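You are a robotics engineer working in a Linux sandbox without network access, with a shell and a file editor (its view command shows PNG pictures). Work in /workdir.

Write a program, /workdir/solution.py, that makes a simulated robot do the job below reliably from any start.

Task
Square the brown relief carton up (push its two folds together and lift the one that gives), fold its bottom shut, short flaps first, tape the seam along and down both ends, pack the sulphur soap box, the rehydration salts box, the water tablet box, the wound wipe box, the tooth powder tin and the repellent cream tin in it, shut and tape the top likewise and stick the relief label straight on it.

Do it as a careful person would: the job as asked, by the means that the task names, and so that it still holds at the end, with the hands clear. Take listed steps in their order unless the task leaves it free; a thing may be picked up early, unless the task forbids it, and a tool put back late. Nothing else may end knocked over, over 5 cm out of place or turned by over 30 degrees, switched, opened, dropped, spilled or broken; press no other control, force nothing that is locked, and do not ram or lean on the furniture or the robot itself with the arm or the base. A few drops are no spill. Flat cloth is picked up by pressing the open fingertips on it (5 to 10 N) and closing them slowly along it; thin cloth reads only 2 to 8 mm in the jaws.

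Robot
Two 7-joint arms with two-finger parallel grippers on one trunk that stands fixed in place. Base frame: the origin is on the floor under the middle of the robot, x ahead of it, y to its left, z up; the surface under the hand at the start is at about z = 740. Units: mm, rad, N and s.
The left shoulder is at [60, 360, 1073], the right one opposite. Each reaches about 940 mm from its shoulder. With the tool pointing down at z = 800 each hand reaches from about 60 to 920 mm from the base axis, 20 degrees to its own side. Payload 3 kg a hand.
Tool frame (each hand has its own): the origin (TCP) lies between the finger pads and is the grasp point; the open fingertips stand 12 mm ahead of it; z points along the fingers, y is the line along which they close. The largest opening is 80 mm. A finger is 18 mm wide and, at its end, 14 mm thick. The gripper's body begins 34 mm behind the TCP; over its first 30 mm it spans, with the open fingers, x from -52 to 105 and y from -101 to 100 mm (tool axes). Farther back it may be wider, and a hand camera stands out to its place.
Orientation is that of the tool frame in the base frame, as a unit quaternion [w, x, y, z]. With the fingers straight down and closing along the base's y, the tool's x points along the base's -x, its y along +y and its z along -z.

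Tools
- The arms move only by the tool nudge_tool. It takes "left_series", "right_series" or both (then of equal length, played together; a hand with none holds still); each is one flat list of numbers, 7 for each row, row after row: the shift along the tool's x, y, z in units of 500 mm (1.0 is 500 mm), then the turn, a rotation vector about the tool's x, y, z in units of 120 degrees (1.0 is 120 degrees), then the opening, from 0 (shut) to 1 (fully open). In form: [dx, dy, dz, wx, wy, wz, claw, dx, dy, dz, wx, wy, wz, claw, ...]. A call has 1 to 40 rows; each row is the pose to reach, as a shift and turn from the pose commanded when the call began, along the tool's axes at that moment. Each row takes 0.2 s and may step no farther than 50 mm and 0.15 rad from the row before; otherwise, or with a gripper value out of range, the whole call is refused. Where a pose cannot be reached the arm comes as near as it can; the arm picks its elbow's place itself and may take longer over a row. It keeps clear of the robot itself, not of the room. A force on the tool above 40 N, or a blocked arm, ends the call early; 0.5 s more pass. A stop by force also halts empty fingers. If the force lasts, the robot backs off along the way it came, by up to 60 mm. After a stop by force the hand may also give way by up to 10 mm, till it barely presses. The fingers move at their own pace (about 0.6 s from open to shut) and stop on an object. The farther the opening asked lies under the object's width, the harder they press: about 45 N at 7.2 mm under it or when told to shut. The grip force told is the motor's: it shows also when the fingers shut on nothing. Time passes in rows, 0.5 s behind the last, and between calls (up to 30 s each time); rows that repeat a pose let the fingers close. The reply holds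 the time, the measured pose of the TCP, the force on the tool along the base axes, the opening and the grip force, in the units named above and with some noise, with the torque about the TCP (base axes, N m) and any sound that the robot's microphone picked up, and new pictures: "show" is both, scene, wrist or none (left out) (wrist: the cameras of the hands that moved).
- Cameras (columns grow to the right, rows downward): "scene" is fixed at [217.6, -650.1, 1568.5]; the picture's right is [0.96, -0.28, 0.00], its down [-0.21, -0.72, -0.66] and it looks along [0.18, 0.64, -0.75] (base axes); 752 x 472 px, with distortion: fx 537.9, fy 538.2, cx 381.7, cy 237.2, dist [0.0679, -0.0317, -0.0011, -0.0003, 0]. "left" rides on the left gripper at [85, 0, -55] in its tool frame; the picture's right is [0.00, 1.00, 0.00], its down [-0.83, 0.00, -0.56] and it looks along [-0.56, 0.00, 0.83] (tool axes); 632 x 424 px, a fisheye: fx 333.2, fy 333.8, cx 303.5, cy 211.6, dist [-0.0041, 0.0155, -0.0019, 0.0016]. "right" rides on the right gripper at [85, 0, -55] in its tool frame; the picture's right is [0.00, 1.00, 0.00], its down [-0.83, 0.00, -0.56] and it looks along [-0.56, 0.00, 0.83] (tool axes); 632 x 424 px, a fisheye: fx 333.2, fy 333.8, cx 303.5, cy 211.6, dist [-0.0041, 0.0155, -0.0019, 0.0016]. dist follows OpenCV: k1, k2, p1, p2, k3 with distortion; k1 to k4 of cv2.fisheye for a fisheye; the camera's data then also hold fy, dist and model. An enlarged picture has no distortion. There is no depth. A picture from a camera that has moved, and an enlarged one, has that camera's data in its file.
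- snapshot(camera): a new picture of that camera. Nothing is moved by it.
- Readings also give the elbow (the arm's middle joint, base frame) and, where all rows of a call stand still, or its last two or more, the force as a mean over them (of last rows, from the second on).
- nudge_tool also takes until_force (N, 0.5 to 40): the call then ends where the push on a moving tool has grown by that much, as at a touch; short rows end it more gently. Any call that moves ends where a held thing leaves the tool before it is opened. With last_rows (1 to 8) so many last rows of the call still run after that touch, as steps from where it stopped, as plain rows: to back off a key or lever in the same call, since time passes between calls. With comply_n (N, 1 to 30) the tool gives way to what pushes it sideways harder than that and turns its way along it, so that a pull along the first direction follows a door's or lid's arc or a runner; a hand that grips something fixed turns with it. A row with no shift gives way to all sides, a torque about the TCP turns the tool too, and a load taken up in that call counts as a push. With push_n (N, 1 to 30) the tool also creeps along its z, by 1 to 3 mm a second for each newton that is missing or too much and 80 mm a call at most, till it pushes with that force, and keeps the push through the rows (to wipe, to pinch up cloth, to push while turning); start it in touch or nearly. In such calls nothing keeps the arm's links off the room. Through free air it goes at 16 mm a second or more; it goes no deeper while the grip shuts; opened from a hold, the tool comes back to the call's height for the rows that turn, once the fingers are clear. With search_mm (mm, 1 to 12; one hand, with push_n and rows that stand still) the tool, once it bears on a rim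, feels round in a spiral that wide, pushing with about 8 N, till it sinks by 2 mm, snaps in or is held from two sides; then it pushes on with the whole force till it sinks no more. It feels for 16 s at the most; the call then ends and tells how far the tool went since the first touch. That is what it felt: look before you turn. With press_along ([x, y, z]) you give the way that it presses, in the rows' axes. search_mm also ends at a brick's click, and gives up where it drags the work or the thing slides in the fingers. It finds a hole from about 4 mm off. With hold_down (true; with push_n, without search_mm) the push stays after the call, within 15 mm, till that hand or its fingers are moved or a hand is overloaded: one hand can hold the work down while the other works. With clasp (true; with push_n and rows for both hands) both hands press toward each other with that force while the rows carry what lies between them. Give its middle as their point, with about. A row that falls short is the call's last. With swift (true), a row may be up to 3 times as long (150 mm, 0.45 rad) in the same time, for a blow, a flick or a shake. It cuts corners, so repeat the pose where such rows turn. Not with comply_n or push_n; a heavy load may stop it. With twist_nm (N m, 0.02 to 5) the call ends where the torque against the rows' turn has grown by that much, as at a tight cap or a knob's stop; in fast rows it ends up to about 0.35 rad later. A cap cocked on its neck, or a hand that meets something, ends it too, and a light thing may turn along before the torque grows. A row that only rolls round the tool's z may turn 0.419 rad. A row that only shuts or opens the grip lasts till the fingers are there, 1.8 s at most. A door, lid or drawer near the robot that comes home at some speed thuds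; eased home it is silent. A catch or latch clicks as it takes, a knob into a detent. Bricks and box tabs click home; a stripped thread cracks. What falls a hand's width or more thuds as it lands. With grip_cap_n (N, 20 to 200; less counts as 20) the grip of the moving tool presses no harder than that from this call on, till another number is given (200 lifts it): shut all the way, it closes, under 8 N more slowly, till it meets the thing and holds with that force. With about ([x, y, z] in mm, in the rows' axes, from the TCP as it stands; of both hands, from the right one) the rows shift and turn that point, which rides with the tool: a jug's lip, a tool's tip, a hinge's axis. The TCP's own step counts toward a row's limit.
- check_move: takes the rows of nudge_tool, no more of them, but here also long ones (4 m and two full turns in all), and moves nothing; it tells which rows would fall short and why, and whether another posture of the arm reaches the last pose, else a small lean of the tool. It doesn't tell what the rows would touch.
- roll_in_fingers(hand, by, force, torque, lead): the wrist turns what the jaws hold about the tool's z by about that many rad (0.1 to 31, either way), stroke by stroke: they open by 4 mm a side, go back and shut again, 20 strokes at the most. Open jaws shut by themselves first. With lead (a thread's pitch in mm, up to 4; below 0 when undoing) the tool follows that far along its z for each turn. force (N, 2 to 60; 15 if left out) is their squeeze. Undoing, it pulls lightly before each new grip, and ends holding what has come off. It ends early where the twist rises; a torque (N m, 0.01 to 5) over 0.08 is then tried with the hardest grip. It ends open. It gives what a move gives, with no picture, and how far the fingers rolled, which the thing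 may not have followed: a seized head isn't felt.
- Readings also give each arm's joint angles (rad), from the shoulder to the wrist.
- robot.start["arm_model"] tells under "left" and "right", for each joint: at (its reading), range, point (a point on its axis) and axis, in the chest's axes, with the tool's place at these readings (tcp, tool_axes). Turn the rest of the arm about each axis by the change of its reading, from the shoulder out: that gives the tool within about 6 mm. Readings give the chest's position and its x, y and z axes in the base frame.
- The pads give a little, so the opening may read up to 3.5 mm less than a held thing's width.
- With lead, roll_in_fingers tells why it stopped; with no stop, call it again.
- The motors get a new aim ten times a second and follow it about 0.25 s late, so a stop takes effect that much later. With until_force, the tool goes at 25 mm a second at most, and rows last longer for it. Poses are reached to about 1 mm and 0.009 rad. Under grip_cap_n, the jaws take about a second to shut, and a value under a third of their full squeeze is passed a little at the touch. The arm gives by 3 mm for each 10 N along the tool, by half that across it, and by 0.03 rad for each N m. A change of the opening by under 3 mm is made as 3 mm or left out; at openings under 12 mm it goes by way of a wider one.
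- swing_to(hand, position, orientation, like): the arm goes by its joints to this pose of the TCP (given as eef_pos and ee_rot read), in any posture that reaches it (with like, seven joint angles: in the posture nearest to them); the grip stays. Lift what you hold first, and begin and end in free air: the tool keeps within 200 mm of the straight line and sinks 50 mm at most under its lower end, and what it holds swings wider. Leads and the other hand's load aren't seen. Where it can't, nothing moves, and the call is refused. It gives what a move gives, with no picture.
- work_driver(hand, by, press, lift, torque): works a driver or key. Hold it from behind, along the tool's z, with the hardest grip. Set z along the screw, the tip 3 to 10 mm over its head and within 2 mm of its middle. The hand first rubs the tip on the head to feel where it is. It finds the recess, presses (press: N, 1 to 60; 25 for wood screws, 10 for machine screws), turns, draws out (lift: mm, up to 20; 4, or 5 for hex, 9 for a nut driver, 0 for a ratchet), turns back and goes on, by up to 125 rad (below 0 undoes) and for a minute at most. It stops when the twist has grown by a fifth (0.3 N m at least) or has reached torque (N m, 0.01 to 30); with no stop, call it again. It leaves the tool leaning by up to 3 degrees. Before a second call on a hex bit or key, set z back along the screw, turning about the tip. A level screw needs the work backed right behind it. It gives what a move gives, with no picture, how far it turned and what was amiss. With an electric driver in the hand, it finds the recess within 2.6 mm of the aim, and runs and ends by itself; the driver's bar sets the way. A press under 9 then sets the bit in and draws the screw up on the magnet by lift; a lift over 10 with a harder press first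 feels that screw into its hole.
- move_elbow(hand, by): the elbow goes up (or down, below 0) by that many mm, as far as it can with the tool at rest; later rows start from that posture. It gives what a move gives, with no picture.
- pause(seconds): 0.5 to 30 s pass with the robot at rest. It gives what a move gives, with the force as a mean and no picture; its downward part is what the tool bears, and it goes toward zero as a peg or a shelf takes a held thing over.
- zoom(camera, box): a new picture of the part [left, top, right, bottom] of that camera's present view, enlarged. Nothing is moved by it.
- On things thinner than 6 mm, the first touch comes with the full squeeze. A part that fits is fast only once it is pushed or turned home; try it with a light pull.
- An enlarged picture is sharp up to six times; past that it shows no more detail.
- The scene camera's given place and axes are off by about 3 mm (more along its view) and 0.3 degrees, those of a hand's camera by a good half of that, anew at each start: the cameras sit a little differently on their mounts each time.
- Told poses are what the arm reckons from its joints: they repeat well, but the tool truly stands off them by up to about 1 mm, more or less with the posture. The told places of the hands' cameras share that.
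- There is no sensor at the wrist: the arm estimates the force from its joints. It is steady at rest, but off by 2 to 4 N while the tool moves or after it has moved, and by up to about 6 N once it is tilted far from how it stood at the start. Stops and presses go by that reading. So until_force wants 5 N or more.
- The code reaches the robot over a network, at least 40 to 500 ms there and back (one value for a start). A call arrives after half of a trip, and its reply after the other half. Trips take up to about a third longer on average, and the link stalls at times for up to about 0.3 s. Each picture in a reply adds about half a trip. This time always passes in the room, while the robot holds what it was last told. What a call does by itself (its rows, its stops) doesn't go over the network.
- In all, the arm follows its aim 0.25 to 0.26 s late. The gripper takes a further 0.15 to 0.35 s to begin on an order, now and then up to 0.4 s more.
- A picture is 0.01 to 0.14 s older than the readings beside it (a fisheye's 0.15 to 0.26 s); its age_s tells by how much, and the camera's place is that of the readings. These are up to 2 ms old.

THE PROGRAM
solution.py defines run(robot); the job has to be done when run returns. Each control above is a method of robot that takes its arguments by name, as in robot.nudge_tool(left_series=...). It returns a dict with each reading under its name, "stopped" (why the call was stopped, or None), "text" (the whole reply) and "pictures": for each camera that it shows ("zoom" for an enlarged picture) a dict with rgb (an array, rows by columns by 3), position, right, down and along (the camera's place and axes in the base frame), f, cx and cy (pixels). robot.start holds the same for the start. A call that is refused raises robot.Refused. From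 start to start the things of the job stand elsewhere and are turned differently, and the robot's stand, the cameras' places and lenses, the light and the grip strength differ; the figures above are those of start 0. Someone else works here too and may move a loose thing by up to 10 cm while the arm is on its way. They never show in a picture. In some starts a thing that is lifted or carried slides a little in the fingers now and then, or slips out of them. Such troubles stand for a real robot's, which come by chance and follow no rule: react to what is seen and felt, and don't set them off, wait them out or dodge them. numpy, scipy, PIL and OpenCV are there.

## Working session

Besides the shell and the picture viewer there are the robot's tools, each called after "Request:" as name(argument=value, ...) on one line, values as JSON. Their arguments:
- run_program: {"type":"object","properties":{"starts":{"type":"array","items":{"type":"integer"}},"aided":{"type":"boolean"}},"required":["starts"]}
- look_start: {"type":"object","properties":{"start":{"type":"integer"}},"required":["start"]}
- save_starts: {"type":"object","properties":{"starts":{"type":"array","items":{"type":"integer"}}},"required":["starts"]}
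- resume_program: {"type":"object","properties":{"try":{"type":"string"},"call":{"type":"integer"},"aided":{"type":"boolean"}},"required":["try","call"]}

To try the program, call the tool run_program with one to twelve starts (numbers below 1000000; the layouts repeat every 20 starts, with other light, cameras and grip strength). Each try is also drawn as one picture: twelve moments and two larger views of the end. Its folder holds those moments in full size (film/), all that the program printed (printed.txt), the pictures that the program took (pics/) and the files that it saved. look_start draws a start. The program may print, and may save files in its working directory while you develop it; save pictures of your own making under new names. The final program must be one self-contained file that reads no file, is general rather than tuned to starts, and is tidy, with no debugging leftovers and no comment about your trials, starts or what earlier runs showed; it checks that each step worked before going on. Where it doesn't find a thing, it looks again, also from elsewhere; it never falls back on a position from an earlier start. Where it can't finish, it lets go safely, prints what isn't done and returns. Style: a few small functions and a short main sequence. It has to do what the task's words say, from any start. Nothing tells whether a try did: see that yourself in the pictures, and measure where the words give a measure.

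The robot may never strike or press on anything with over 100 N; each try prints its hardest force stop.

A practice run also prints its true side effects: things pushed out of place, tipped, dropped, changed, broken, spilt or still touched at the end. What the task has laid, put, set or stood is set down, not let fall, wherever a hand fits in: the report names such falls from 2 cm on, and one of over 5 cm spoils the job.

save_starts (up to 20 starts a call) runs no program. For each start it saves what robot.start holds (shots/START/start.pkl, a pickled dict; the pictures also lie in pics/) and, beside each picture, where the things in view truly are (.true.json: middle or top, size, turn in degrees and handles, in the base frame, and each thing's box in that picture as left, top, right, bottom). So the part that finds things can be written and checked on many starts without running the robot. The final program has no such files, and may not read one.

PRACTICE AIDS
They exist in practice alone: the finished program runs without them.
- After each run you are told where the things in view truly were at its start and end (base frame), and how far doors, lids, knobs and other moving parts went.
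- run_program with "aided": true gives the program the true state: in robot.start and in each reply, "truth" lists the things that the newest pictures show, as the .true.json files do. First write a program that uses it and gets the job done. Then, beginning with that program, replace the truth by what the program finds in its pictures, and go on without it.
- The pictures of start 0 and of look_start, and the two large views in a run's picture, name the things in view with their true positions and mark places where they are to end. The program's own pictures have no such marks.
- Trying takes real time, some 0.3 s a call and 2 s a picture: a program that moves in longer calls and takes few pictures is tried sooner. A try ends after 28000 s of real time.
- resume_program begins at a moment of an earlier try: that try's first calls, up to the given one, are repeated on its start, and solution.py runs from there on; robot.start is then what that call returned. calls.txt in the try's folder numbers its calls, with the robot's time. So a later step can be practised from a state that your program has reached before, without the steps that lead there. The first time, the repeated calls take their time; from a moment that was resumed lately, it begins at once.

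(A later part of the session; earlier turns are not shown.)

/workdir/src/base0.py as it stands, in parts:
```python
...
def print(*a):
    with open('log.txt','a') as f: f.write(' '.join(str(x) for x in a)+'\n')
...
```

View /workdir/v/m1.png

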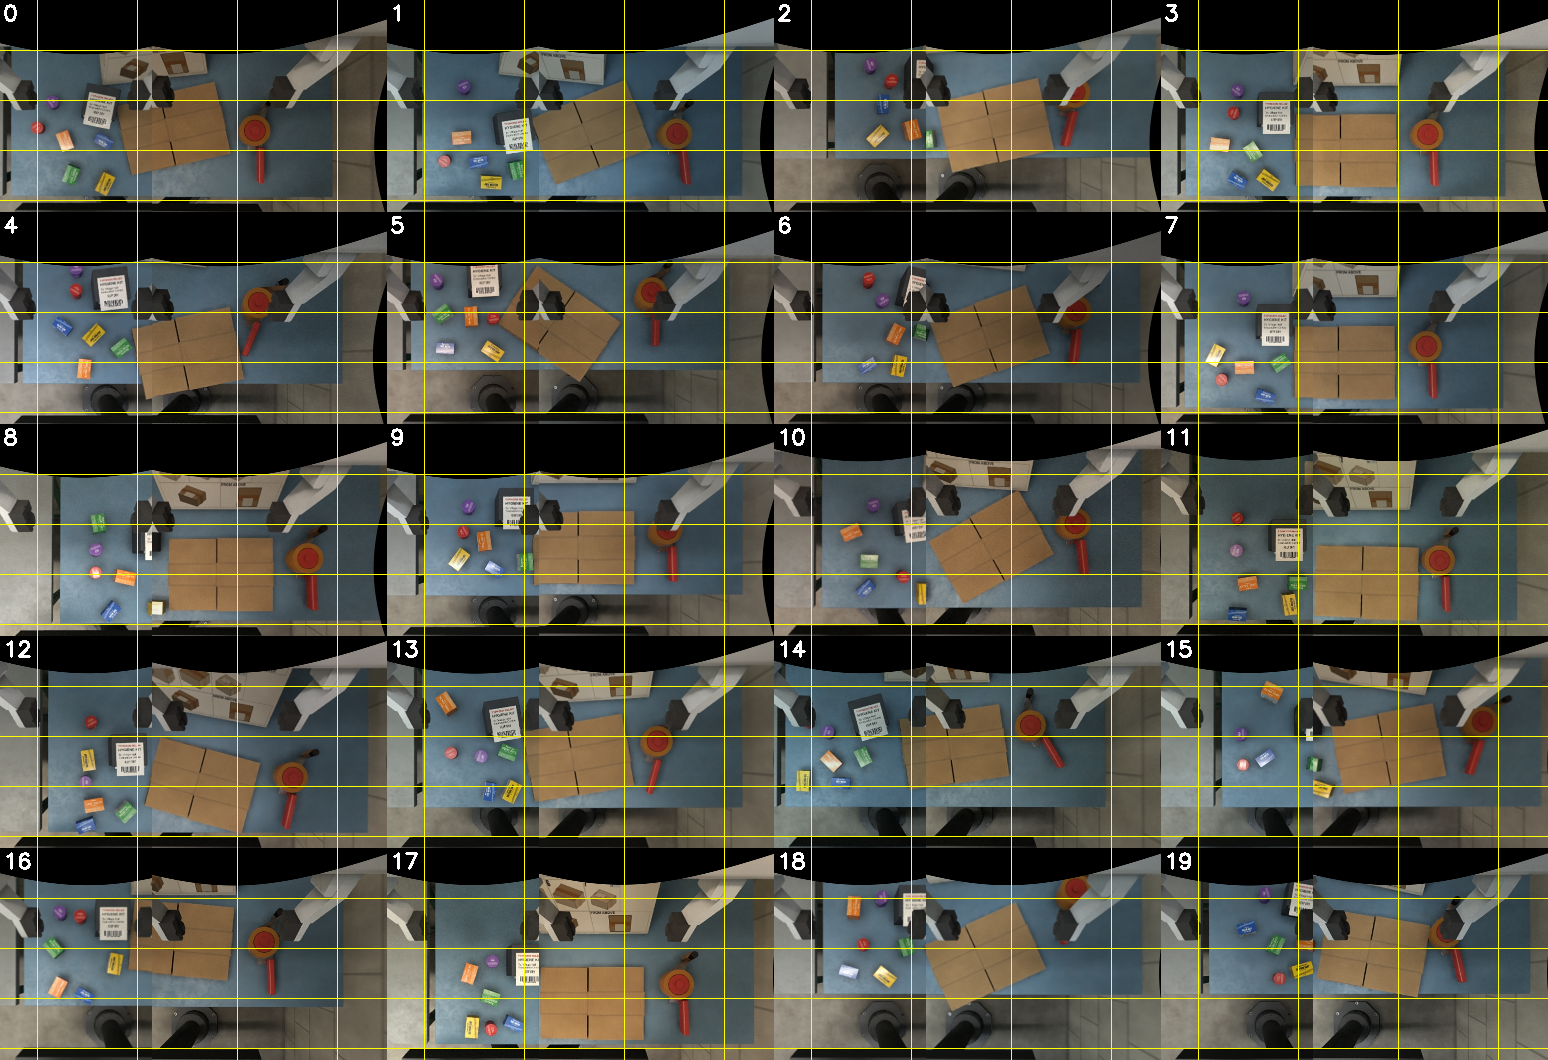

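```bash
cd /workdir; cat mk.sh L.sh; for f in p/*.py; do echo "#### $f"; cat $f; done
```

```text
#!/bin/bash
# mk.sh N0 : dev build
cd /workdir; (cat p/[a-y]_*.py; echo; echo "N0=${1:-0}; QUIET=${2:-0}"; cat p/z_dev.py src/e.py) > solution.py; python3 -m py_compile solution.py
#!/bin/bash
d=$(ls -d /workdir/runs/* | tail -1); echo $d; cat $d/log.txt | cut -c1-${1:-260}
#### p/a_core.py
import cv2
import numpy as np
from scipy.optimize import minimize
from scipy.spatial.transform import Rotation

X, Y, Z = np.eye(3)
HANDS = (("left", 1), ("right", -1))
TABLE = 740.0
TIP = 12.0                      # fingertips ahead of the grasp point


class Trouble(Exception):
    """A step did not work."""


# ---------------------------------------------------------------- geometry

def vec(*v):
    return np.array(v, float)


def sin(deg):
    return np.sin(np.radians(deg))


def cos(deg):
    return np.cos(np.radians(deg))


def unit(v):
    return np.asarray(v, float) / np.linalg.norm(v)


def wrap(deg, period=360):
    return (deg + period / 2) % period - period / 2


def rot(axis, deg):
    return Rotation.from_rotvec(axis * np.radians(deg)).as_matrix()


def rotvec(R):
    return Rotation.from_matrix(R).as_rotvec()


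def down(yaw):
    """Fingers down; at yaw 0 they close along y and the camera is on the robot's side."""
    return rot(Z, yaw) @ np.diag([-1.0, 1.0, -1.0])


class Place:
    """A frame on the table: calling it turns local coordinates into base ones."""

    def __init__(self, x, y, yaw):
        self.o, self.yaw, self.R = vec(x, y, TABLE), yaw, rot(Z, yaw)

    def __call__(self, *v):
        return self.o + self.R @ vec(*v)

    def local(self, p):
        return (p - self.o) @ self.R

    def moved(self, dx=0, dy=0, turn=0):
        return Place(*self(dx, dy, 0)[:2], self.yaw + turn)

    def tips(self, at, R, opening=None):
        """Hand pose with the fingertips' middle at a local point, turned by a local R."""
        R = self.R @ R
        return self(*at) - TIP * R[:, 2], R, opening


# ---------------------------------------------------------------- motion

class Arms:
    """Moves the hands through absolute poses (position, rotation, opening in mm)."""

    def __init__(self, robot):
        self.robot, self.now = robot, robot.start
        self.aim = {h: (*self.pose(h), 80.0) for h, _ in HANDS}

    def pose(self, hand):
        w, x, y, z = self.now[hand + "_ee_rot"]
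        return vec(*self.now[hand + "_eef_pos"]), Rotation.from_quat([x, y, z, w]).as_matrix()

    def force(self, hand):
        return vec(*self.now[hand + "_force"])

    def width(self, hand):
        return self.now[hand + "_grip_width"]

    def sync(self, *hands):
        for h in hands or self.aim:
            self.aim[h] = (*self.pose(h), self.aim[h][2])

    def rows(self, ways, step):
        """Cuts way points into rows, equally many for each hand; None keeps a value."""
        last = {h: self.aim[h] for h in ways}
        rows = []
        for i in range(max(map(len, ways.values()))):
            goal = {h: tuple(a if v is None else v for a, v in zip(last[h], w[min(i, len(w) - 1)]))
                    for h, w in ways.items()}
            turn = {h: rotvec(last[h][1].T @ goal[h][1]) for h in ways}
            n = max(1, *(int(np.ceil(max(np.linalg.norm(goal[h][0] - last[h][0]) / step,
                                         np.linalg.norm(turn[h]) / 0.12) - 1e-6)) for h in ways))
            for t in np.arange(1, n + 1) / n:
                rows.append({h: (last[h][0] + t * (goal[h][0] - last[h][0]),
                                 last[h][1] @ Rotation.from_rotvec(t * turn[h]).as_matrix(),
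                                 goal[h][2]) for h in ways})
            last = goal
        return rows

    def series(self, hand, rows):
        p0, R0, _ = self.aim[hand]
        return [float(v) for p, R, opening in (row[hand] for row in rows)
                for v in (*R0.T @ (p - p0) / 500, *rotvec(R0.T @ R) / np.radians(120), opening / 80)]

    def go(self, step=40, show="none", **kw):
        """go(left=way, right=way, ...); returns True if until_force ended the move."""
        ways = {h: kw.pop(h) for h, _ in HANDS if h in kw}
        rows = self.rows({h: w if isinstance(w, list) else [w] for h, w in ways.items()}, step)
        while rows:
            n = 1
            while n < min(40, len(rows)) and all(
                    np.linalg.norm(rotvec(self.aim[h][1].T @ rows[n][h][1])) < 2 for h in ways):
                n += 1
            part, rows, start = rows[:n], rows[n:], dict(self.aim)
            self.now = self.robot.nudge_tool(show="none" if rows else show, **kw,
                                             **{h + "_series": self.series(h, part) for h in ways})
            self.aim.update(part[-1])
            stopped = self.now["stopped"]
            if stopped:
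                self.sync()
            elif "push_n" in kw:
                self.follow_creep(ways, kw, start)
            if stopped and "until_force" in kw and "as much as was asked" in stopped:
                return True
            if stopped:
                raise Trouble(stopped)
            if any(np.linalg.norm(self.pose(h)[0] - self.aim[h][0]) > 14
                   or np.linalg.norm(rotvec(self.pose(h)[1].T @ self.aim[h][1])) > 0.15 for h in ways):
                self.sync()
                raise Trouble("a pose was out of reach")
        return False

    def both(self, poses, **kw):
        """Follows a list of {hand: pose}."""
        return self.go(**{h: [p[h] for p in poses] for h in poses[0]}, **kw)

    def follow_creep(self, hands, kw, start):
        for h in hands:
            p, R, opening = self.aim[h]
            along = start[h][1] @ kw["press_along"]
            give = kw["push_n"] * (0.15 + 0.15 * (along @ R[:, 2]) ** 2)
            self.aim[h] = p + along * ((self.pose(h)[0] - p) @ along + give), R, opening

    def shifted(self, hand, by, opening=None):
        return self.aim[hand][0] + by, None, opening

    def grip(self, hand, opening):
        self.go(**{hand: [(None, None, opening)] * 4})
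        return self.width(hand)

    def press(self, hand, way, along, newton, **kw):
        """Follows the way while pressing along a base direction."""
        along = [float(v) for v in self.aim[hand][1].T @ along]
        self.go(**{hand: way}, push_n=newton, press_along=along, **kw)

    def swing(self, hand, pose, like):
        x, y, z, w = Rotation.from_matrix(pose[1]).as_quat()
        self.now = self.robot.swing_to(hand=hand, position=[float(v) for v in pose[0]],
                                       orientation=[float(v) for v in (w, x, y, z)], like=like)
        self.sync(hand)

    def wait(self, seconds):
        self.now = self.robot.pause(seconds=seconds)
#### p/b_cam.py


# ---------------------------------------------------------------- cameras

CAMERA_AT, CAMERA_ALONG = vec(85, 0, -55), unit(vec(-0.5617, 0, 0.8273))


def camera_pose(target, along, distance, right):
    """Hand pose whose camera looks at the target, with the picture's right as given."""
    along = unit(along)
    right = unit(right - along * (right @ along))
    R = np.column_stack([right, np.cross(along, right), along]) @ \
        np.array([Y, np.cross(CAMERA_ALONG, Y), CAMERA_ALONG])
    return target - along * distance - R @ CAMERA_AT, R, 80


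def project(pic, points):
    """Pixels of base points in a picture."""
    c = (points - pic["position"]) @ np.array([pic["right"], pic["down"], pic["along"]]).T
    d = pic.get("dist")
    if pic.get("model") == "fisheye":
        r = np.hypot(c[..., :1], c[..., 1:2]) + 1e-9
        t = np.arctan2(r, c[..., 2:])
        xy = c[..., :2] / r * t * np.polyval([*d[::-1], 1], t * t)
    else:
        xy = c[..., :2] / c[..., 2:]
        if d is not None:
            xy = xy * np.polyval([d[1], d[0], 1], (xy * xy).sum(-1, keepdims=True))
    return xy * [pic["f"], pic.get("fy", pic["f"])] + [pic["cx"], pic["cy"]]
#### p/c_carton.py
# ---------------------------------------------------------------- carton

LONG, WIDE = 111.0, 97.0        # half the outer length and width
RIM = 94.0                      # height of the top creases, upright
FLOOR = 8.0


def clasp(box, half, z, roll=0, steep=False):
    """The right fingertips lie flat on one wall and turn it; a left fingertip is its pivot."""
    pitch, side, drop = (35, 10, 13) if steep else (12, 13, 9)
    return {"left": box.tips((-13, half + 9 * sin(pitch) + 14 * sin(side), z - drop),
                             rot(Z, -side) @ rot(X, pitch - 90) @ down(90), 0),
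            "right": box.tips((0, -half, z), rot(Y, roll) @ rot(X, 90) @ down(-90), 60)}


def tumble(arms, box, to, half, heights, angle):
    """Lifts the carton between both hands and turns its near side up by the angle."""
    above = clasp(box, half + 70, 330, -angle)
    arms.swing("left", above["left"], [.5, .3, .3, 2.2, 2.3, .6, .4])
    arms.swing("right", above["right"], [.5, .4, -.7, 1.9, .9, 2, .4 - np.radians(angle)])
    arms.both([above, clasp(box, half + 30, heights[0], -angle)])
    arms.both([clasp(box, half - 6, heights[0], -angle)], step=5)
    if (arms.force("left") - arms.force("right")) @ box.R[:, 1] < 12:
        raise Trouble("the carton is not between the hands")
    for b, roll in ((box, -angle), (to, -angle*.75), (to, -angle / 2), (to, -angle/4), (to, 0)):
        arms.both([clasp(b, half - 6, 195, roll)], step=15, show='scene'); parts(arms)
    low = heights[1] < 120
    arms.both([clasp(to, half - 6, max(120, heights[1] + 10), 0, steep) for steep in (False, low)], step=15, show='scene'); parts(arms)
    arms.both([clasp(to, half - 6, heights[1] - 2, 0, low)], step=5, show='scene'); parts(arms)
    arms.both([clasp(to, half + 20, heights[1], 0, low)], step=8)
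    arms.both([clasp(to, half + 70, 330, 0, low)])
#### p/d_tape.py


# ---------------------------------------------------------------- tape gun

ROLLER = vec(139, -52, 30)                  # in the gun's frame: nose, roll side, up
GUN_GRIP = vec(-45, -19.5, 30), rot(Y, -18) @ down(0)


def gun_grip(gun, up=0, opening=None):
    return gun(*GUN_GRIP[0]) + up * Z, gun.R @ GUN_GRIP[1], opening


def roller_at(box, x, z, tilt, y=0):
    """Hand pose that puts the roller over the seam; the handle leans by tilt toward -x."""
    nose, side = vec(sin(tilt), 0, -cos(tilt)), vec(cos(tilt), 0, sin(tilt))
    R = box.R @ np.column_stack([nose, side, np.cross(nose, side)])
    return box(x, y, z) + R @ (GUN_GRIP[0] - ROLLER), R @ GUN_GRIP[1], None
#### p/z_dev.py

# ======== dev harness
import json, builtins
def log(*a):
    with open('log.txt','a') as f: f.write(' '.join(str(x) for x in a)+'\n')
class Spy:
    def __init__(s,r): s.r=r; s.start=r.start; s.Refused=r.Refused; s.n=N0; s.truth={}; s.take(r.start)
    def take(s,o):
        for t in o.get('truth',[]) or []: s.truth[t['name']]=t
    def __getattr__(s,k):
        def f(**kw):
            o=getattr(s.r,k)(**kw); s.n+=1
            if o.get('pictures'): s.take(o)
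            hs=[h for h in('left','right') if h+'_series' in kw or kw.get('hand')==h]
            if k in('nudge_tool','swing_to','move_elbow') and not QUIET:
                log(f"{s.n}[{o['time']:.0f}]"+''.join(f" {h[0]}{np.round(o[h+'_eef_pos']).astype(int).tolist()} F{np.round(o[h+'_force']).astype(int).tolist()}"+(f" w{o[h+'_grip_width']}" if o[h+'_grip_force']>2 else '') for h in hs).replace(', ',','),(o['stopped'] or '')[8:110])
            ex=[l for l in o['text'].split('\n') if not l.startswith(('left_','right_','time','chest','left joints','right joints','stops so far','stopped in'))]
            if ex and k not in('zoom','snapshot'): log(f'   {s.n} TEXT',str(ex)[:230])
            return o
        return f
def J(a,*hs): log('   q',*[np.round(a.now[h+'_joint angles'],2).tolist() for h in hs or('left','right')])
def parts(a,cam=None,more=()):
    if cam: o=a.robot.snapshot(camera=cam)
    else: o=a.now
    out=[]
    for t in o.get('truth',[]):
        n=t['name']
        if n=='brown relief carton': out.append(f"C{t['centre']} y{t['yaw']} t{t['tilt']}")
        elif n.endswith('inside'): out.append(f"I{t['top']}")
        elif 'now' in t: out.append(f"{''.join(w[0] if w!='back' else 'k' for w in n[20:].split())} {t['now']:.0f}")
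        elif any(m in n for m in more): out.append(f"{n} {t.get('centre')} y{t.get('yaw')} t{t.get('tilt')} {t.get('size') if 'label' in n else ''}")
    log('   T',' | '.join(sorted(out)).replace('.0','').replace(', ',','))
def peek(a,cam,P,half=70):
    pic=a.robot.snapshot(camera=cam)['pictures'][cam]
    u,v=project(pic,P[None])[0]; H,W=pic['rgb'].shape[:2]
    u=np.clip(u,half,W-half);v=np.clip(v,half,H-half)
    return a.robot.zoom(camera=cam,box=[int(u-half),int(v-half),int(u+half),int(v+half)])['pictures']['zoom']
def run(robot):
    a=Arms(Spy(robot))
    for h,_ in HANDS:
        a.aim[h]=(*a.pose(h),0 if a.now[h+'_grip_force']>5 else min(80,a.width(h)))
    try: main(a)
    except Trouble as e:
        log('TROUBLE',e); robot.snapshot(camera='scene')
    except Exception as e:
        import traceback; log(traceback.format_exc()[-700:]); robot.snapshot(camera='scene')
```

```bash
cd /workdir; for f in src/sq.py src/e.py src/e2.py src/e3.py src/e4.py; do echo "#### $f"; cat $f; done
```

```text
#### src/sq.py
def sq(b):
    b.move(right=([403,-330,900],down(-90),80),left=([353,-60,960],down(-90),45))
    b.move(right=([403,-330,780],None))
    b.move(right=([403,-330,755],None),step=3,until_force=6)
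    p=b.cmd['right'][0]+[0,0,-2]
    b.move(right=[(p,None)]*3+[(p+[-55,-10,0],None)],step=10)
    b.move(right=(p+[-50,0,130],None),show='scene'); parts(b)
    c=T(b,'brown relief carton'); Rc=rot(Z,c['yaw']+90); o=A([*c['centre'][:2],740])
    P=lambda u,v,z:o+Rc@A([u,v,z])
    RL=Rc@down(-90); RR=Rc@down(-90)
    b.move(left=(P(0,125,160),RL,45),right=(P(0,-315,160),RR,45))
    b.move(left=(P(0,125,30),RL),right=(P(0,-315,30),RR))
    b.move(left=(P(0,125,13),RL),right=(P(0,-315,13.5),RR),step=10)
    b.move(left=(P(0,112,13),RL),right=(P(0,-303,13.5),RR),step=3)
    def arc(t,c): 
        t=np.radians(t); return (P(0,-110-190*np.cos(t)-9+c,13.5+190*(np.sin(t)-.035)),RR)
    b.move(left=(P(0,111,13),RL),right=[arc(t,8) for t in (4,6,8,10)])
    b.move(left=(P(0,117,13),RL),right=[arc(t,c) for t,c in ((13,7),(16,6),(20,4),(25,2),(30,1))])
    b.move(left=(P(0,119,13),RL),right=[arc(t,0) for t in range(35,51,5)],show='scene'); parts(b)
    return P,Rc
#### src/e.py
GOODS={'sulphur soap box':(78,48,28),'rehydration salts box':(72,48,32),'water tablet box':(70,42,24),'wound wipe box':(66,50,30),'tooth powder tin':(46,46,34),'repellent cream tin':(50,50,28)}
AT={'sulphur soap box':(279,-74,87),'rehydration salts box':(400,62,-102),'water tablet box':(271,114,140),'wound wipe box':(604,161,-171),'tooth powder tin':(418,173,0),'repellent cream tin':(504,170,0)}
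SLOT={'sulphur soap box':(1,1,0,15),'water tablet box':(-1,1,0,16),'rehydration salts box':(-1,-1,0,8),'wound wipe box':(1,-1,0,10),'tooth powder tin':(-1,1,24,3),'repellent cream tin':(1,1,28,3)}
def main(a):
    box=Place(471,-290,28)
    a.aim['right']=(*a.pose('right'),60)
    for n,(r,s,z0,tilt) in SLOT.items():
        l,w,h=GOODS[n]; x,y,yaw=AT[n]; yaw=wrap(yaw+60,180)-60
        it=Place(x,y,yaw); d=15
        G=rot(X,-14)@down(0) if 'salts' in n else down(0)
        if 'water' in n: it=Place(295,39,wrap(138+60,180)-60)
        for k in range(3):
            a.go(left=[a.shifted('left',Z*max(0,1010-a.aim['left'][0][2])),it.tips((0,0,260),G,min(80,w+24)),it.tips((0,0,100),G)],show='wrist')
            t=a.robot.truth[n]; it=Place(*t['centre'][:2],wrap(t['yaw']+60,180)-60 if l!=w else 0)
            a.go(left=[it.tips((0,0,100),G),it.tips((0,0,h+20),G)])
            a.go(left=it.tips((0,0,h-d),G),step=5,until_force=10); wd=a.grip('left',0)
            if wd>20: break
        R=rot(X,s*tilt)@down(0 if r>0 else -180)
        at=vec(r*45,s*45,FLOOR+z0+h-d+w/2*sin(tilt))-(h-d)*vec(0,s*sin(tilt),0)
        a.go(left=[it.tips((0,0,60),down(0)),it.tips((0,0,260),down(0)),box.tips((0,120,260),down(-90)),box.tips(at*[1,1,0]+[0,0,260],R),box.tips(at+[0,0,30],R)])
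        st=a.go(left=box.tips(at-[0,0,4],R),step=3,until_force=6)
        log(n,wd,st,'tip',(box.local(a.pose('left')[0]+TIP*a.pose('left')[1][:,2])-at).round(1))
        a.go(left=[(None,None,w+10)]*4); 
        a.go(left=box.tips(at+[0,0,230],R),show='wrist'); parts(a,more=[n])
    a.go(left=box.tips((0,250,300),down(-90),50)); J(a)
#### src/e2.py
def main(a):
    b0=Place(451,-290,-90.7); b1=Place(470,-295,28-180+180)
    b0=Place(451,-290,89.3)
    def pin(b,dz=0,g=0): return (b(0,97,186.5+75+dz),b.R@down(0),g)
    W=[Place(*(b0.o+(b1.o-b0.o)*t)[:2],b0.yaw+(b1.yaw-b0.yaw)*t) for t in np.linspace(0,1,12)]
    a.go(right=[pin(b,1) for b in W]); box=b1
    a.go(right=[pin(box,0,60)]*4+[pin(box,80,60)],show='scene'); parts(a)
    def push(f,al,rho=58,out=0):
        W={}
        for h,s in HANDS:
            R=rot(X,-s*al)@down(-s*90)
            W[h]=box.tips(vec(0,s*(97+out-rho*sin(f)+3*cos(f)),186.5+rho*cos(f)+5*sin(f))+np.clip((90-f-al),-9,9)*R[:,0],R,50)
        return W
    def go(K,**kw):
        W=[push(*k) for k in K]
        a.go(left=[w['left'] for w in W],right=[w['right'] for w in W],show='scene',**kw); parts(a)
    go([(0,10,170,40),(0,25,62,30)]); J(a)
    go([(f,25) for f in [*range(0,91,10),93]]); a.wait(25)
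    go([(70,25),(45,25),(30,25,80),(0,10,170,40)]); J(a)
    gun=Place(427,-651,2)
    R=rot(X,-20)@down(0)
    a.go(left=box.tips((-80,0,330),down(0),80),right=gun_grip(gun,300,60)); J(a)
    a.go(right=[gun_grip(gun,50)]); a.go(right=gun_grip(gun),step=15); a.grip('right',0)
    a.go(right=gun_grip(gun,40),step=10); a.go(right=gun_grip(gun,250)); J(a)
    a.go(left=box.tips((-80,0,194),down(0)),step=20)
    a.press('left',[(None,None,None)]*8,-Z,14,hold_down=True,show='scene'); parts(a); J(a)
    top=189
    a.go(right=[roller_at(box,140,top+20,0,-230),roller_at(box,145,top-55,0,-130),roller_at(box,135,top-55,0)],show='scene'); J(a); parts(a,more=['gun'])
#### src/e3.py
def main(a):
    box=Place(474,-291,28); top=189.5
    a.aim['left']=(*a.pose('left'),80)
    G=lambda x,z,t,y=0:roller_at(box,x,top+z,t,y)
    def rol(p,R,*_): 
        Rg=R@GUN_GRIP[1].T; return (box.local(p-Rg@(GUN_GRIP[0]-ROLLER))-[0,0,top])
    def rep(): log('      aim',rol(*a.aim['right']).round(1),'meas',rol(*a.pose('right')).round(1),'F',(box.R.T@a.force('right')).round(1),'M',(box.R.T@vec(*a.now['right_torque'])).round(2))
    def st(way,step=8,**kw):
        a.go(right=[G(*w) for w in way],step=step,**kw); rep()
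    def pr(way,d,N,step=8,**kw):
        a.press('right',[G(*w) for w in way],box.R@d,N,step=step,**kw); rep(); return rol(*a.aim['right'])
    st([(40,10,0,-220),(140,-55,-5,-140),(128,-55,-10)],40)
    x=pr([(128,-55,-10)]*8,-X,5)[0]
    x=pr([(x,-8,-10)],-X,5,5)[0]
    st([(x+2,4,-10),(x+1,12,-10),(x-4,16,-10),(104,16,-5),(102,15,0)])
    z=pr([(102,15,0)]*6+[(80,15,0)],-Z,8,5)[2]
    a.go(left=[box.tips((-80,0,top+30),down(0)),box.tips((-40,170,top+100),rot(X,-20)@down(0))])
    z=pr([(-60,z,3)],-Z,8)[2]
    R=rot(X,-20)@down(-90)
    a.go(left=[box.tips((85,150,top+70),R,30),box.tips((80,30,top+40),R,30)])
    a.go(left=box.tips((80,30,top+8),R),step=10)
    a.press('left',[(None,None,None)]*8,-Z,14,hold_down=True)
    z=pr([(-104,z,3)],-Z,8,5)[2]
    st([(-106,z+8,3),(-110,z+8,46),(-120,z+4,46),(-125,2,46),(-125,-6,46)],show='scene')
    x=pr([(-125,-6,46)]*6,X,5)[0]
    x=pr([(x,-55,46)],X,5,5,show='both')[0]; J(a); parts(a,more=['gun'])
    for t in (40,35,30): st([(x,-55,t)],show='scene')
    st([(-150,-55,30)],show='scene'); parts(a,more=['gun','tape'])
#### src/e4.py
GOODS={'sulphur soap box':(78,48,28),'rehydration salts box':(72,48,32),'water tablet box':(70,42,24),'wound wipe box':(66,50,30),'tooth powder tin':(46,46,34),'repellent cream tin':(50,50,28)}
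def splay(box,phi,up=0):
    return {h:box.tips((0,s*(85+70*sin(phi)),RIM+2+70*cos(phi)+up),rot(X,-s*8)@down(-s*90),50) for h,s in HANDS}
def main(a):
    box=Place(474,-290,28)
    tumble(a,box,box,WIDE,(117,72),180); parts(a,'scene'); J(a)
    p=splay(box,-5,150)
    a.swing('left',box.tips((0,200,380),down(-90)),[.5,.3,.4,1.9,0,1,0]); a.swing('right',box.tips((0,-200,380),down(90)),[.5,-.3,-.5,2.2,0,1,-2]); J(a)
    a.both([p])
    a.both([splay(box,-7,50),splay(box,-7)],step=15,show='scene'); parts(a)
    a.both([splay(box,f) for f in range(0,51,10)],show='scene'); parts(a)
    a.both([splay(box,f) for f in range(60,101,10)],show='scene'); parts(a)
    a.wait(25)
    a.both([splay(box,70),splay(box,40),splay(box,40,100)],show='scene'); parts(a)
    a.go(right=((450,-600,1050),down(0),60)); a.wait(10); parts(a,'scene')
```

```bash
cd /workdir; for r in 020 021 022 023 026; do d=$(ls -d runs/${r}_*); echo "#### $d"; ls $d | tr '\n' ' '; f=$d/solution.py; [ -f $f ] && sed -n '/^def main/,$p' $f | head -60; done; cat devlib.py kin.py lay.py
```

```text
#### runs/020_start8
calls.txt film film.png log.txt pics printed.txt solution.py def main(b):
    o=A([357,-246,740.]); Rc=rot(Z,-1)
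    P=lambda u,v,z:o+Rc@A([u,v,z])
    RL=Rc@down(-90); RR=Rc@down(90)
    def dia(t,g,al,ar,vb,c=0,zb=0):
        g0=np.degrees(np.arctan2(190*sd(t),220+190*cd(t))); e=max(0,g0-g)
        L=A([vb+220*cd(e),zb+2+220*sd(e)]); R=A([vb-190*cd(t-e),zb+2+190*sd(t-e)])
        l=(P(0,L[0]+(9-c)*cd(al),L[1]-9*sd(al)+11),Rc@rot(X,-al)@down(-90))
        r=(P(0,R[0]-(9-c)*cd(ar),R[1]-9*sd(ar)+5),Rc@rot(X,ar)@down(90))
        return l,r
    def go(K,**kw):
        W=[dia(*k) for k in K]
        b.move(left=[w[0] for w in W],right=[w[1] for w in W],show='scene',**kw); parts(b)
    k=lambda t:(t,11,max(0,t-75)*.3,max(0,t-75)*.15,-110-(t-30)*.7)
    go([k(t) for t in (114,118,122,126)])
    b.r.pause(seconds=30)
    go([k(t) for t in range(122,101,-4)])
    go([k(t) for t in range(98,85,-4)])
    pl,pr=b.cmd['left'][0],b.cmd['right'][0]
    b.move(left=(pl+[0,60,60],None),right=(pr+[0,-40,60],None),show='scene'); parts(b)
    for i in range(4):
        b.last=b.r.pause(seconds=5*2**min(i,2)); see(b)
#### runs/021_start8
calls.txt film film.png log.txt pics printed.txt solution.py def main(b):
    see(b)
    c=T(b,'brown relief carton'); th=T(b,'brown relief carton right wall')['now']
    Rc=rot(Z,c['yaw']+90); o=A([*c['centre'][:2],740])
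    P=lambda u,v,z:o+Rc@A([u,v,z])
    v0=-135/np.tan(np.radians(th))
    def hands(mid,Q,gap,al=90,g=60):
        out={}
        for h,s in(('left',1),('right',-1)):
            R=Q@rot(X,-s*al)@down(s*90)
            out[h]=(mid+Q@A([0,s*gap/2,0])-R[:,2]*12,R,g)
        return out
    mid=P(0,v0,135); Q=Rc@rot(Y,-90)
    b.move(left=(mid+[0,180,120],down(0)),right=(mid+[0,-180,120],down(0)))
    b.move(**hands(mid+[0,0,100],Q,280)); J(b)
    b.move(**hands(mid,Q,270),show='scene'); J(b); parts(b)
    b.move(**hands(mid,Q,232),step=8,show='scene'); parts(b)
    b.move(**hands(mid,Q,218),step=3,show='scene'); parts(b)
    b.move(**hands(mid+[0,0,70],Q,218),step=15,show='scene'); parts(b)
    b.move(**hands(mid+[0,0,70],Rc,218),show='scene'); parts(b); J(b)
    dz=mid[2]+70-881
    b.move(**hands(mid+[0,0,70-dz],Rc,218),step=8,show='scene'); parts(b)
    b.move(**hands(mid+[0,0,70-dz],Rc,280),step=8,show='scene'); parts(b)
    b.move(**hands(mid+[0,0,200],Rc,400))
    b.move(left=([400,200,1100],DOWN),right=([400,-600,1100],DOWN),show='scene'); parts(b); J(b)
#### runs/022_start8
calls.txt film film.png log.txt pics printed.txt solution.py def main(b):
    def hands(mid,Q,gap,al=90,g=60):
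        out={}
        for h,s in(('left',1),('right',-1)):
            R=Q@rot(X,-s*al)@down(s*90)
            out[h]=(mid+Q@A([0,s*gap/2,0])-R[:,2]*12,R,g)
        return out
    mid=(b.cmd['left'][0]+b.cmd['right'][0])/2; Rc=rot(Z,-1); Q=Rc@rot(Y,-90)
    for h,w in hands(mid,Q,218).items(): b.cmd[h]=w[:2]
    mid=A([490,-290,945.])
    b.move(**hands(mid,Q,218))
    b.move(**hands(mid,Rc,218),show='scene'); parts(b); J(b)
    mid[2]=885
    b.move(**hands(mid,Rc,218),step=10)
    b.move(**hands(mid-[0,0,15],Rc,218),step=3,until_force=6)
    mid=(b.cmd['left'][0]+b.cmd['right'][0])/2
    b.move(**hands(mid,Rc,280),step=8,show='scene'); parts(b)
    c=T(b,'brown relief carton'); o=A(c['centre'])+Rc@A([96,0,45.5]); print(o)
    def push(f,al,rho=42,out=0):
        W={}
        for h,s in(('left',1),('right',-1)):
            R=Rc@rot(X,-s*al)@DOWN
            W[h]=(o+Rc@A([24,s*(113+out-rho*sd(f)),rho*cd(f)])-s*14*R[:,1]-12*R[:,2],R,0)
        return W
    def go(K,**kw):
        W=[push(*k) for k in K]
        b.move(left=[w['left'] for w in W],right=[w['right'] for w in W],show='both',**kw); parts(b)
    b.move(**hands(mid+[0,0,100],Rc,320))
    go([(0,75,42,40)]); J(b)
    go([(f,max(35,75-f*.6)) for f in range(0,46,15)])
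    go([(f,max(35,75-f*.6)) for f in range(60,91,15)])
    go([(f,35) for f in (100,110)])
    go([(f,32) for f in (118,125)])
    b.r.pause(seconds=30)
    go([(90,35),(60,40),(30,50,60),(0,50,100,60)])
    b.r.pause(seconds=10); see(b)
#### runs/023_start8
calls.txt film film.png log.txt pics printed.txt solution.py def main(b):
    def hands(mid,Q,gap,al=90,g=60):
        out={}
        for h,s in(('left',1),('right',-1)):
            R=Q@rot(X,-s*al)@down(s*90)
            out[h]=(mid+Q@A([0,s*gap/2,0])-R[:,2]*12,R,g)
        return out
    mid=(b.cmd['left'][0]+b.cmd['right'][0])/2; Rc=rot(Z,-1); Q=Rc@rot(Y,-90)
    Rc=rot(Z,-1.3); o=A([453,-289.5,926.5])
    def push(f,al,rho=42,out=0):
        W={}
        for h,s in(('left',1),('right',-1)):
            R=Rc@rot(X,-s*al)@DOWN
            W[h]=(o+Rc@A([24,s*(113+out-rho*sd(f)),rho*cd(f)])-s*14*R[:,1]-12*R[:,2],R,0)
        return W
    def go(K,**kw):
        W=[push(*k) for k in K]
        b.move(left=[w['left'] for w in W],right=[w['right'] for w in W],show='both',**kw); parts(b)
    b.move(**hands(mid+[0,0,100],Rc,320))
    go([(0,75,42,40)]); J(b)
    go([(f,max(35,75-f*.6)) for f in range(0,46,15)])
    go([(f,max(35,75-f*.6)) for f in range(60,91,15)])
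    go([(f,35) for f in (100,110)])
    go([(f,32) for f in (118,125)])
    b.r.pause(seconds=30)
    go([(90,35),(60,40),(30,50,60),(0,50,100,60)])
    b.r.pause(seconds=10); see(b)
#### runs/026_start8
calls.txt film film.png log.txt pics printed.txt solution.py def main(b):
    Rc=rot(Z,-1.5); o=A([452,-289.5,926.5])
    def push(f,al,rho=42,out=0):
        W={}
        for h,s in(('left',1),('right',-1)):
            R=Rc@rot(X,-s*al)@DOWN
            W[h]=(o+Rc@A([24,s*(113+out-rho*sd(f)),rho*cd(f)])-s*14*R[:,1]-12*R[:,2],R,0)
        return W
    def go(K,**kw):
        W=[push(*k) for k in K]
        b.move(left=[w['left'] for w in W],right=[w['right'] for w in W],show='scene',**kw); parts(b)
    for top,n in ((125,4),(135,0),(135,1),(145,0),(145,1),(155,1)):
        print('fold',top,n*30)
        go([(30,45,60),(60,40),(90,35),(110,35),(120,32)]+[(f,min(32,32-(f-125)*.6)) for f in range(125,top+1,5)])
        for i in range(n): b.r.pause(seconds=30)
        go([(120,32),(90,35),(60,40),(30,45,60)])
import numpy as np, json, cv2, sys, glob
from PIL import Image
exec(open('/workdir/src/base0.py').read().split('def run(')[0].replace("def print(*a):","def _p(*a):"))
def loadpic(f):
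    f=f.replace('.png','')
    d=json.load(open(f+'.json')); d={k:(np.array(v) if isinstance(v,list) else v) for k,v in d.items()}
    d['rgb']=np.array(Image.open(f+'.png').convert('RGB')); return d
def ortho(pic,o,ex,ey,nx,ny):
    g=np.stack(np.meshgrid(np.arange(nx),np.arange(ny)),-1).astype(float)
    P=A(o)+g[...,:1]*A(ex)+g[...,1:]*A(ey)
    uv=project(pic,P.reshape(-1,3)).reshape(ny,nx,2).astype(np.float32)
    return cv2.remap(pic['rgb'],uv[...,0],uv[...,1],cv2.INTER_LINEAR)
def ray(pic,u,v):
    x=(u-pic['cx'])/pic['f']; y=(v-pic['cy'])/pic.get('fy',pic['f'])
    if pic.get('model')=='fisheye':
        d=pic['dist']; td=np.hypot(x,y)+1e-9; t=td
        for _ in range(8): t=td/(1+t*t*(d[0]+t*t*(d[1]+t*t*(d[2]+t*t*d[3]))))
        c=A([x/td*np.sin(t),y/td*np.sin(t),np.cos(t)])
    elif 'dist' in pic:
        q=cv2.undistortPoints(A([[[x,y]]]),np.eye(3),pic['dist'])[0,0]; c=unit([*q,1])
    else: c=unit([x,y,1])
    return c[0]*pic['right']+c[1]*pic['down']+c[2]*pic['along']
def onz(pic,u,v,z):
    d=ray(pic,u,v); return pic['position']+d*(z-pic['position'][2])/d[2]
def tri(obs):
    M=np.zeros((3,3));r=np.zeros(3)
    for pic,u,v in obs:
        d=ray(pic,u,v); Q=np.eye(3)-np.outer(d,d); M+=Q; r+=Q@pic['position']
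    return np.linalg.solve(M,r)
import numpy as np, pickle
from scipy.spatial.transform import Rotation as Rot
from devlib import *
S=pickle.load(open('/workdir/shots/3/start.pkl','rb')); M=S['arm_model']; CH=A(S['chest position'])
def rod(a,t):
    K=A([[0,-a[2],a[1]],[a[2],0,-a[0]],[-a[1],a[0],0]]); return np.eye(3)+np.sin(t)*K+(1-np.cos(t))*K@K
def fk(h,q):
    m=M[h]; R=np.eye(3); t=np.zeros(3); P=[];Ax=[]
    for i in range(7):
        a=unit(m['axis'][i]); p=A(m['point'][i]); P.append(R@p+t+CH); Ax.append(R@a)
        Q=rod(a,q[i]-m['at'][i]); t=t+R@(p-Q@p); R=R@Q
    return R@A(m['tcp'])+t+CH,R@A(m['tool_axes']).T,A(P),A(Ax)
def ik(h,q,p,R,q0=None,n=30,k=.1):
    q=A(q,float); lo,hi=A(M[h]['range']).T
    for _ in range(n):
        c,Rc,P,Ax=fk(h,q); e=np.r_[(p-c)/300,Rot.from_matrix(R@Rc.T).as_rotvec()]
        J=np.vstack([np.cross(Ax,c-P).T/300,Ax.T]); Ji=J.T@np.linalg.inv(J@J.T+1e-3*np.eye(6))
        d=Ji@e
        if q0 is not None: d+=(np.eye(7)-np.linalg.pinv(J)@J)@(A(q0)-q)*k
        q=np.clip(q+np.clip(d,-.3,.3),lo,hi)
    c,Rc,P,Ax=fk(h,q)
    return q,np.linalg.norm(p-c),Rot.from_matrix(R@Rc.T).magnitude(),P
def path(h,q,W,q0=None,show=True):
    p,R=fk(h,q)[:2]; lo,hi=A(M[h]['range']).T
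    for p1,R1 in W:
        p1=A(p1,float); rv=Rot.from_matrix(R.T@R1).as_rotvec(); m=int(max(1,np.linalg.norm(p1-p)/40,np.linalg.norm(rv)/.15))
        for j in range(1,m+1): q,e,er,P=ik(h,q,p+(p1-p)*j/m,R@Rot.from_rotvec(rv*j/m).as_matrix(),q0,n=4 if j<m else 12)
        p,R=p1,R1
        if show: print(h[0],p1.round(),'q',q.round(2),'marg',np.minimum(q-lo,hi-q).min().round(2),'err',round(e),round(er,2),'elb',P[3].round(),'wr',P[4].round())
    return q
import json,glob,pickle,numpy as np
L={}
for s in range(20):
    d={}
    fs=glob.glob(f'shots/{s}/pics/*.true.json')+glob.glob(f'runs/007_start{s}/pics/*.true.json')
    for f in fs:
        for t in json.load(open(f))['things']: d.setdefault(t['name'],t)
    for f in glob.glob(f'runs/0*_start{s}/truth.json'): d.update(json.load(open(f)))
    L[s]=d
if __name__=='__main__':
  for s,d in L.items():
    f=lambda n:(f"{d[n]['centre'][0]:4.0f},{d[n]['centre'][1]:4.0f},{d[n]['yaw']:4.0f}" if n in d else '      -       ')
    g=lambda n:(f"{d[n]['centre'][0]:4.0f},{d[n]['centre'][1]:4.0f}" if n in d else '    -    ')
    print(f'{s:2d} C',f('brown relief carton'),'G',f('red tape gun'),'F',f('label feeder'),'L',f('carton leaflet'),'|',' '.join(g(n) for n in('sulphur soap box','rehydration salts box','water tablet box','wound wipe box','tooth powder tin','repellent cream tin')))
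```

View /workdir/start0/pics/000_scene.png

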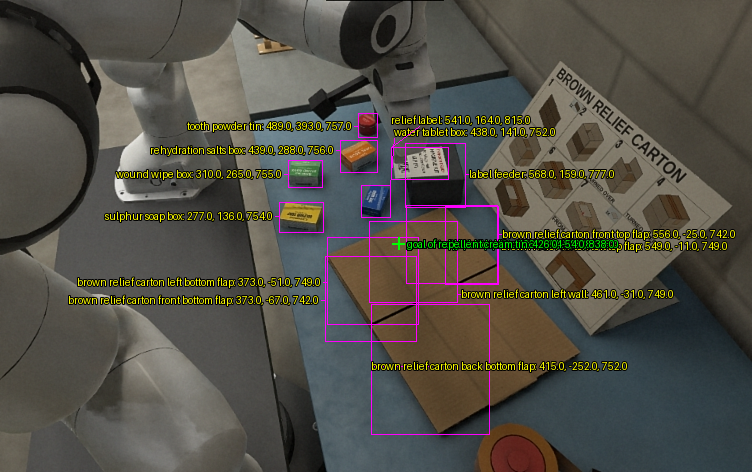

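```bash
cd /workdir; python3 - <<'E'
import json,glob
for f in ['shots/0/pics/000_scene.true.json','shots/8/pics/000_scene.true.json']:
    try:
        d=json.load(open(f))
    except Exception as e: print(e, glob.glob('shots/0/pics/*')); continue
    print(d.keys())
    for t in d['things']:
        if any(k in t['name'] for k in('label','goal','leaflet','gun','tape')): print({k:v for k,v in t.items() if k!='box'})
    for k in d:
        if k!='things': print(k,str(d[k])[:600])
E
ls v | head -50; ls runs | tr '\n' ' '
```

```text
dict_keys(['time_s', 'things'])
{'name': 'relief label', 'centre': [541.0, 164.0, 815.0], 'size': [91.0, 110.0, 0.0], 'yaw': -101.0, 'tilt': 0, 'foot_top_z': [814.0, 816.0]}
{'name': 'label feeder', 'centre': [568.0, 159.0, 777.0], 'size': [120.0, 118.0, 75.0], 'yaw': -101.0, 'tilt': 0, 'foot_top_z': [740.0, 815.0]}
time_s 0.0
dict_keys(['time_s', 'things'])
{'name': 'relief label', 'centre': [516.0, -34.0, 815.0], 'size': [91.0, 110.0, 0.0], 'yaw': -90.0, 'tilt': 0, 'foot_top_z': [814.0, 816.0]}
{'name': 'carton leaflet', 'centre': [757.0, -330.0, 873.0], 'size': [420.0, 193.0, 265.0], 'yaw': -90.0, 'tilt': 0, 'foot_top_z': [740.0, 1005.0]}
{'name': 'label feeder', 'centre': [544.0, -34.0, 777.0], 'size': [120.0, 118.0, 75.0], 'yaw': -90.0, 'tilt': 0, 'foot_top_z': [740.0, 815.0]}
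time_s 0.0
m.png
m1.png
sc0.png
sc12.png
sc16.png
sc4.png
sc8.png
002_start3 003_start3 004_start3 005_start3 006_start4 007_start0 007_start1 007_start2 007_start3 007_start4 007_start5 007_start6 007_start7 007_start8 007_start9 008_start8 009_start8 010_start8 011_start8 012_start3 013_start3 014_start3 015_start8 016_start8 017_start8 018_start8 019_start8 020_start8 021_start8 022_start8 023_start8 024_start8 025_start8 026_start8 027_start8 028_start8 029_start8 030_start8 031_start8 032_start8 033_start8 034_start10 034_start11 034_start12 034_start13 034_start14 034_start15 034_start16 034_start17 034_start18 034_start19 035_start8 036_start8 037_start8 038_start8 039_start8 040_start8 041_start8 042_start8 043_start8 044_start8 045_start8 046_start8 
```

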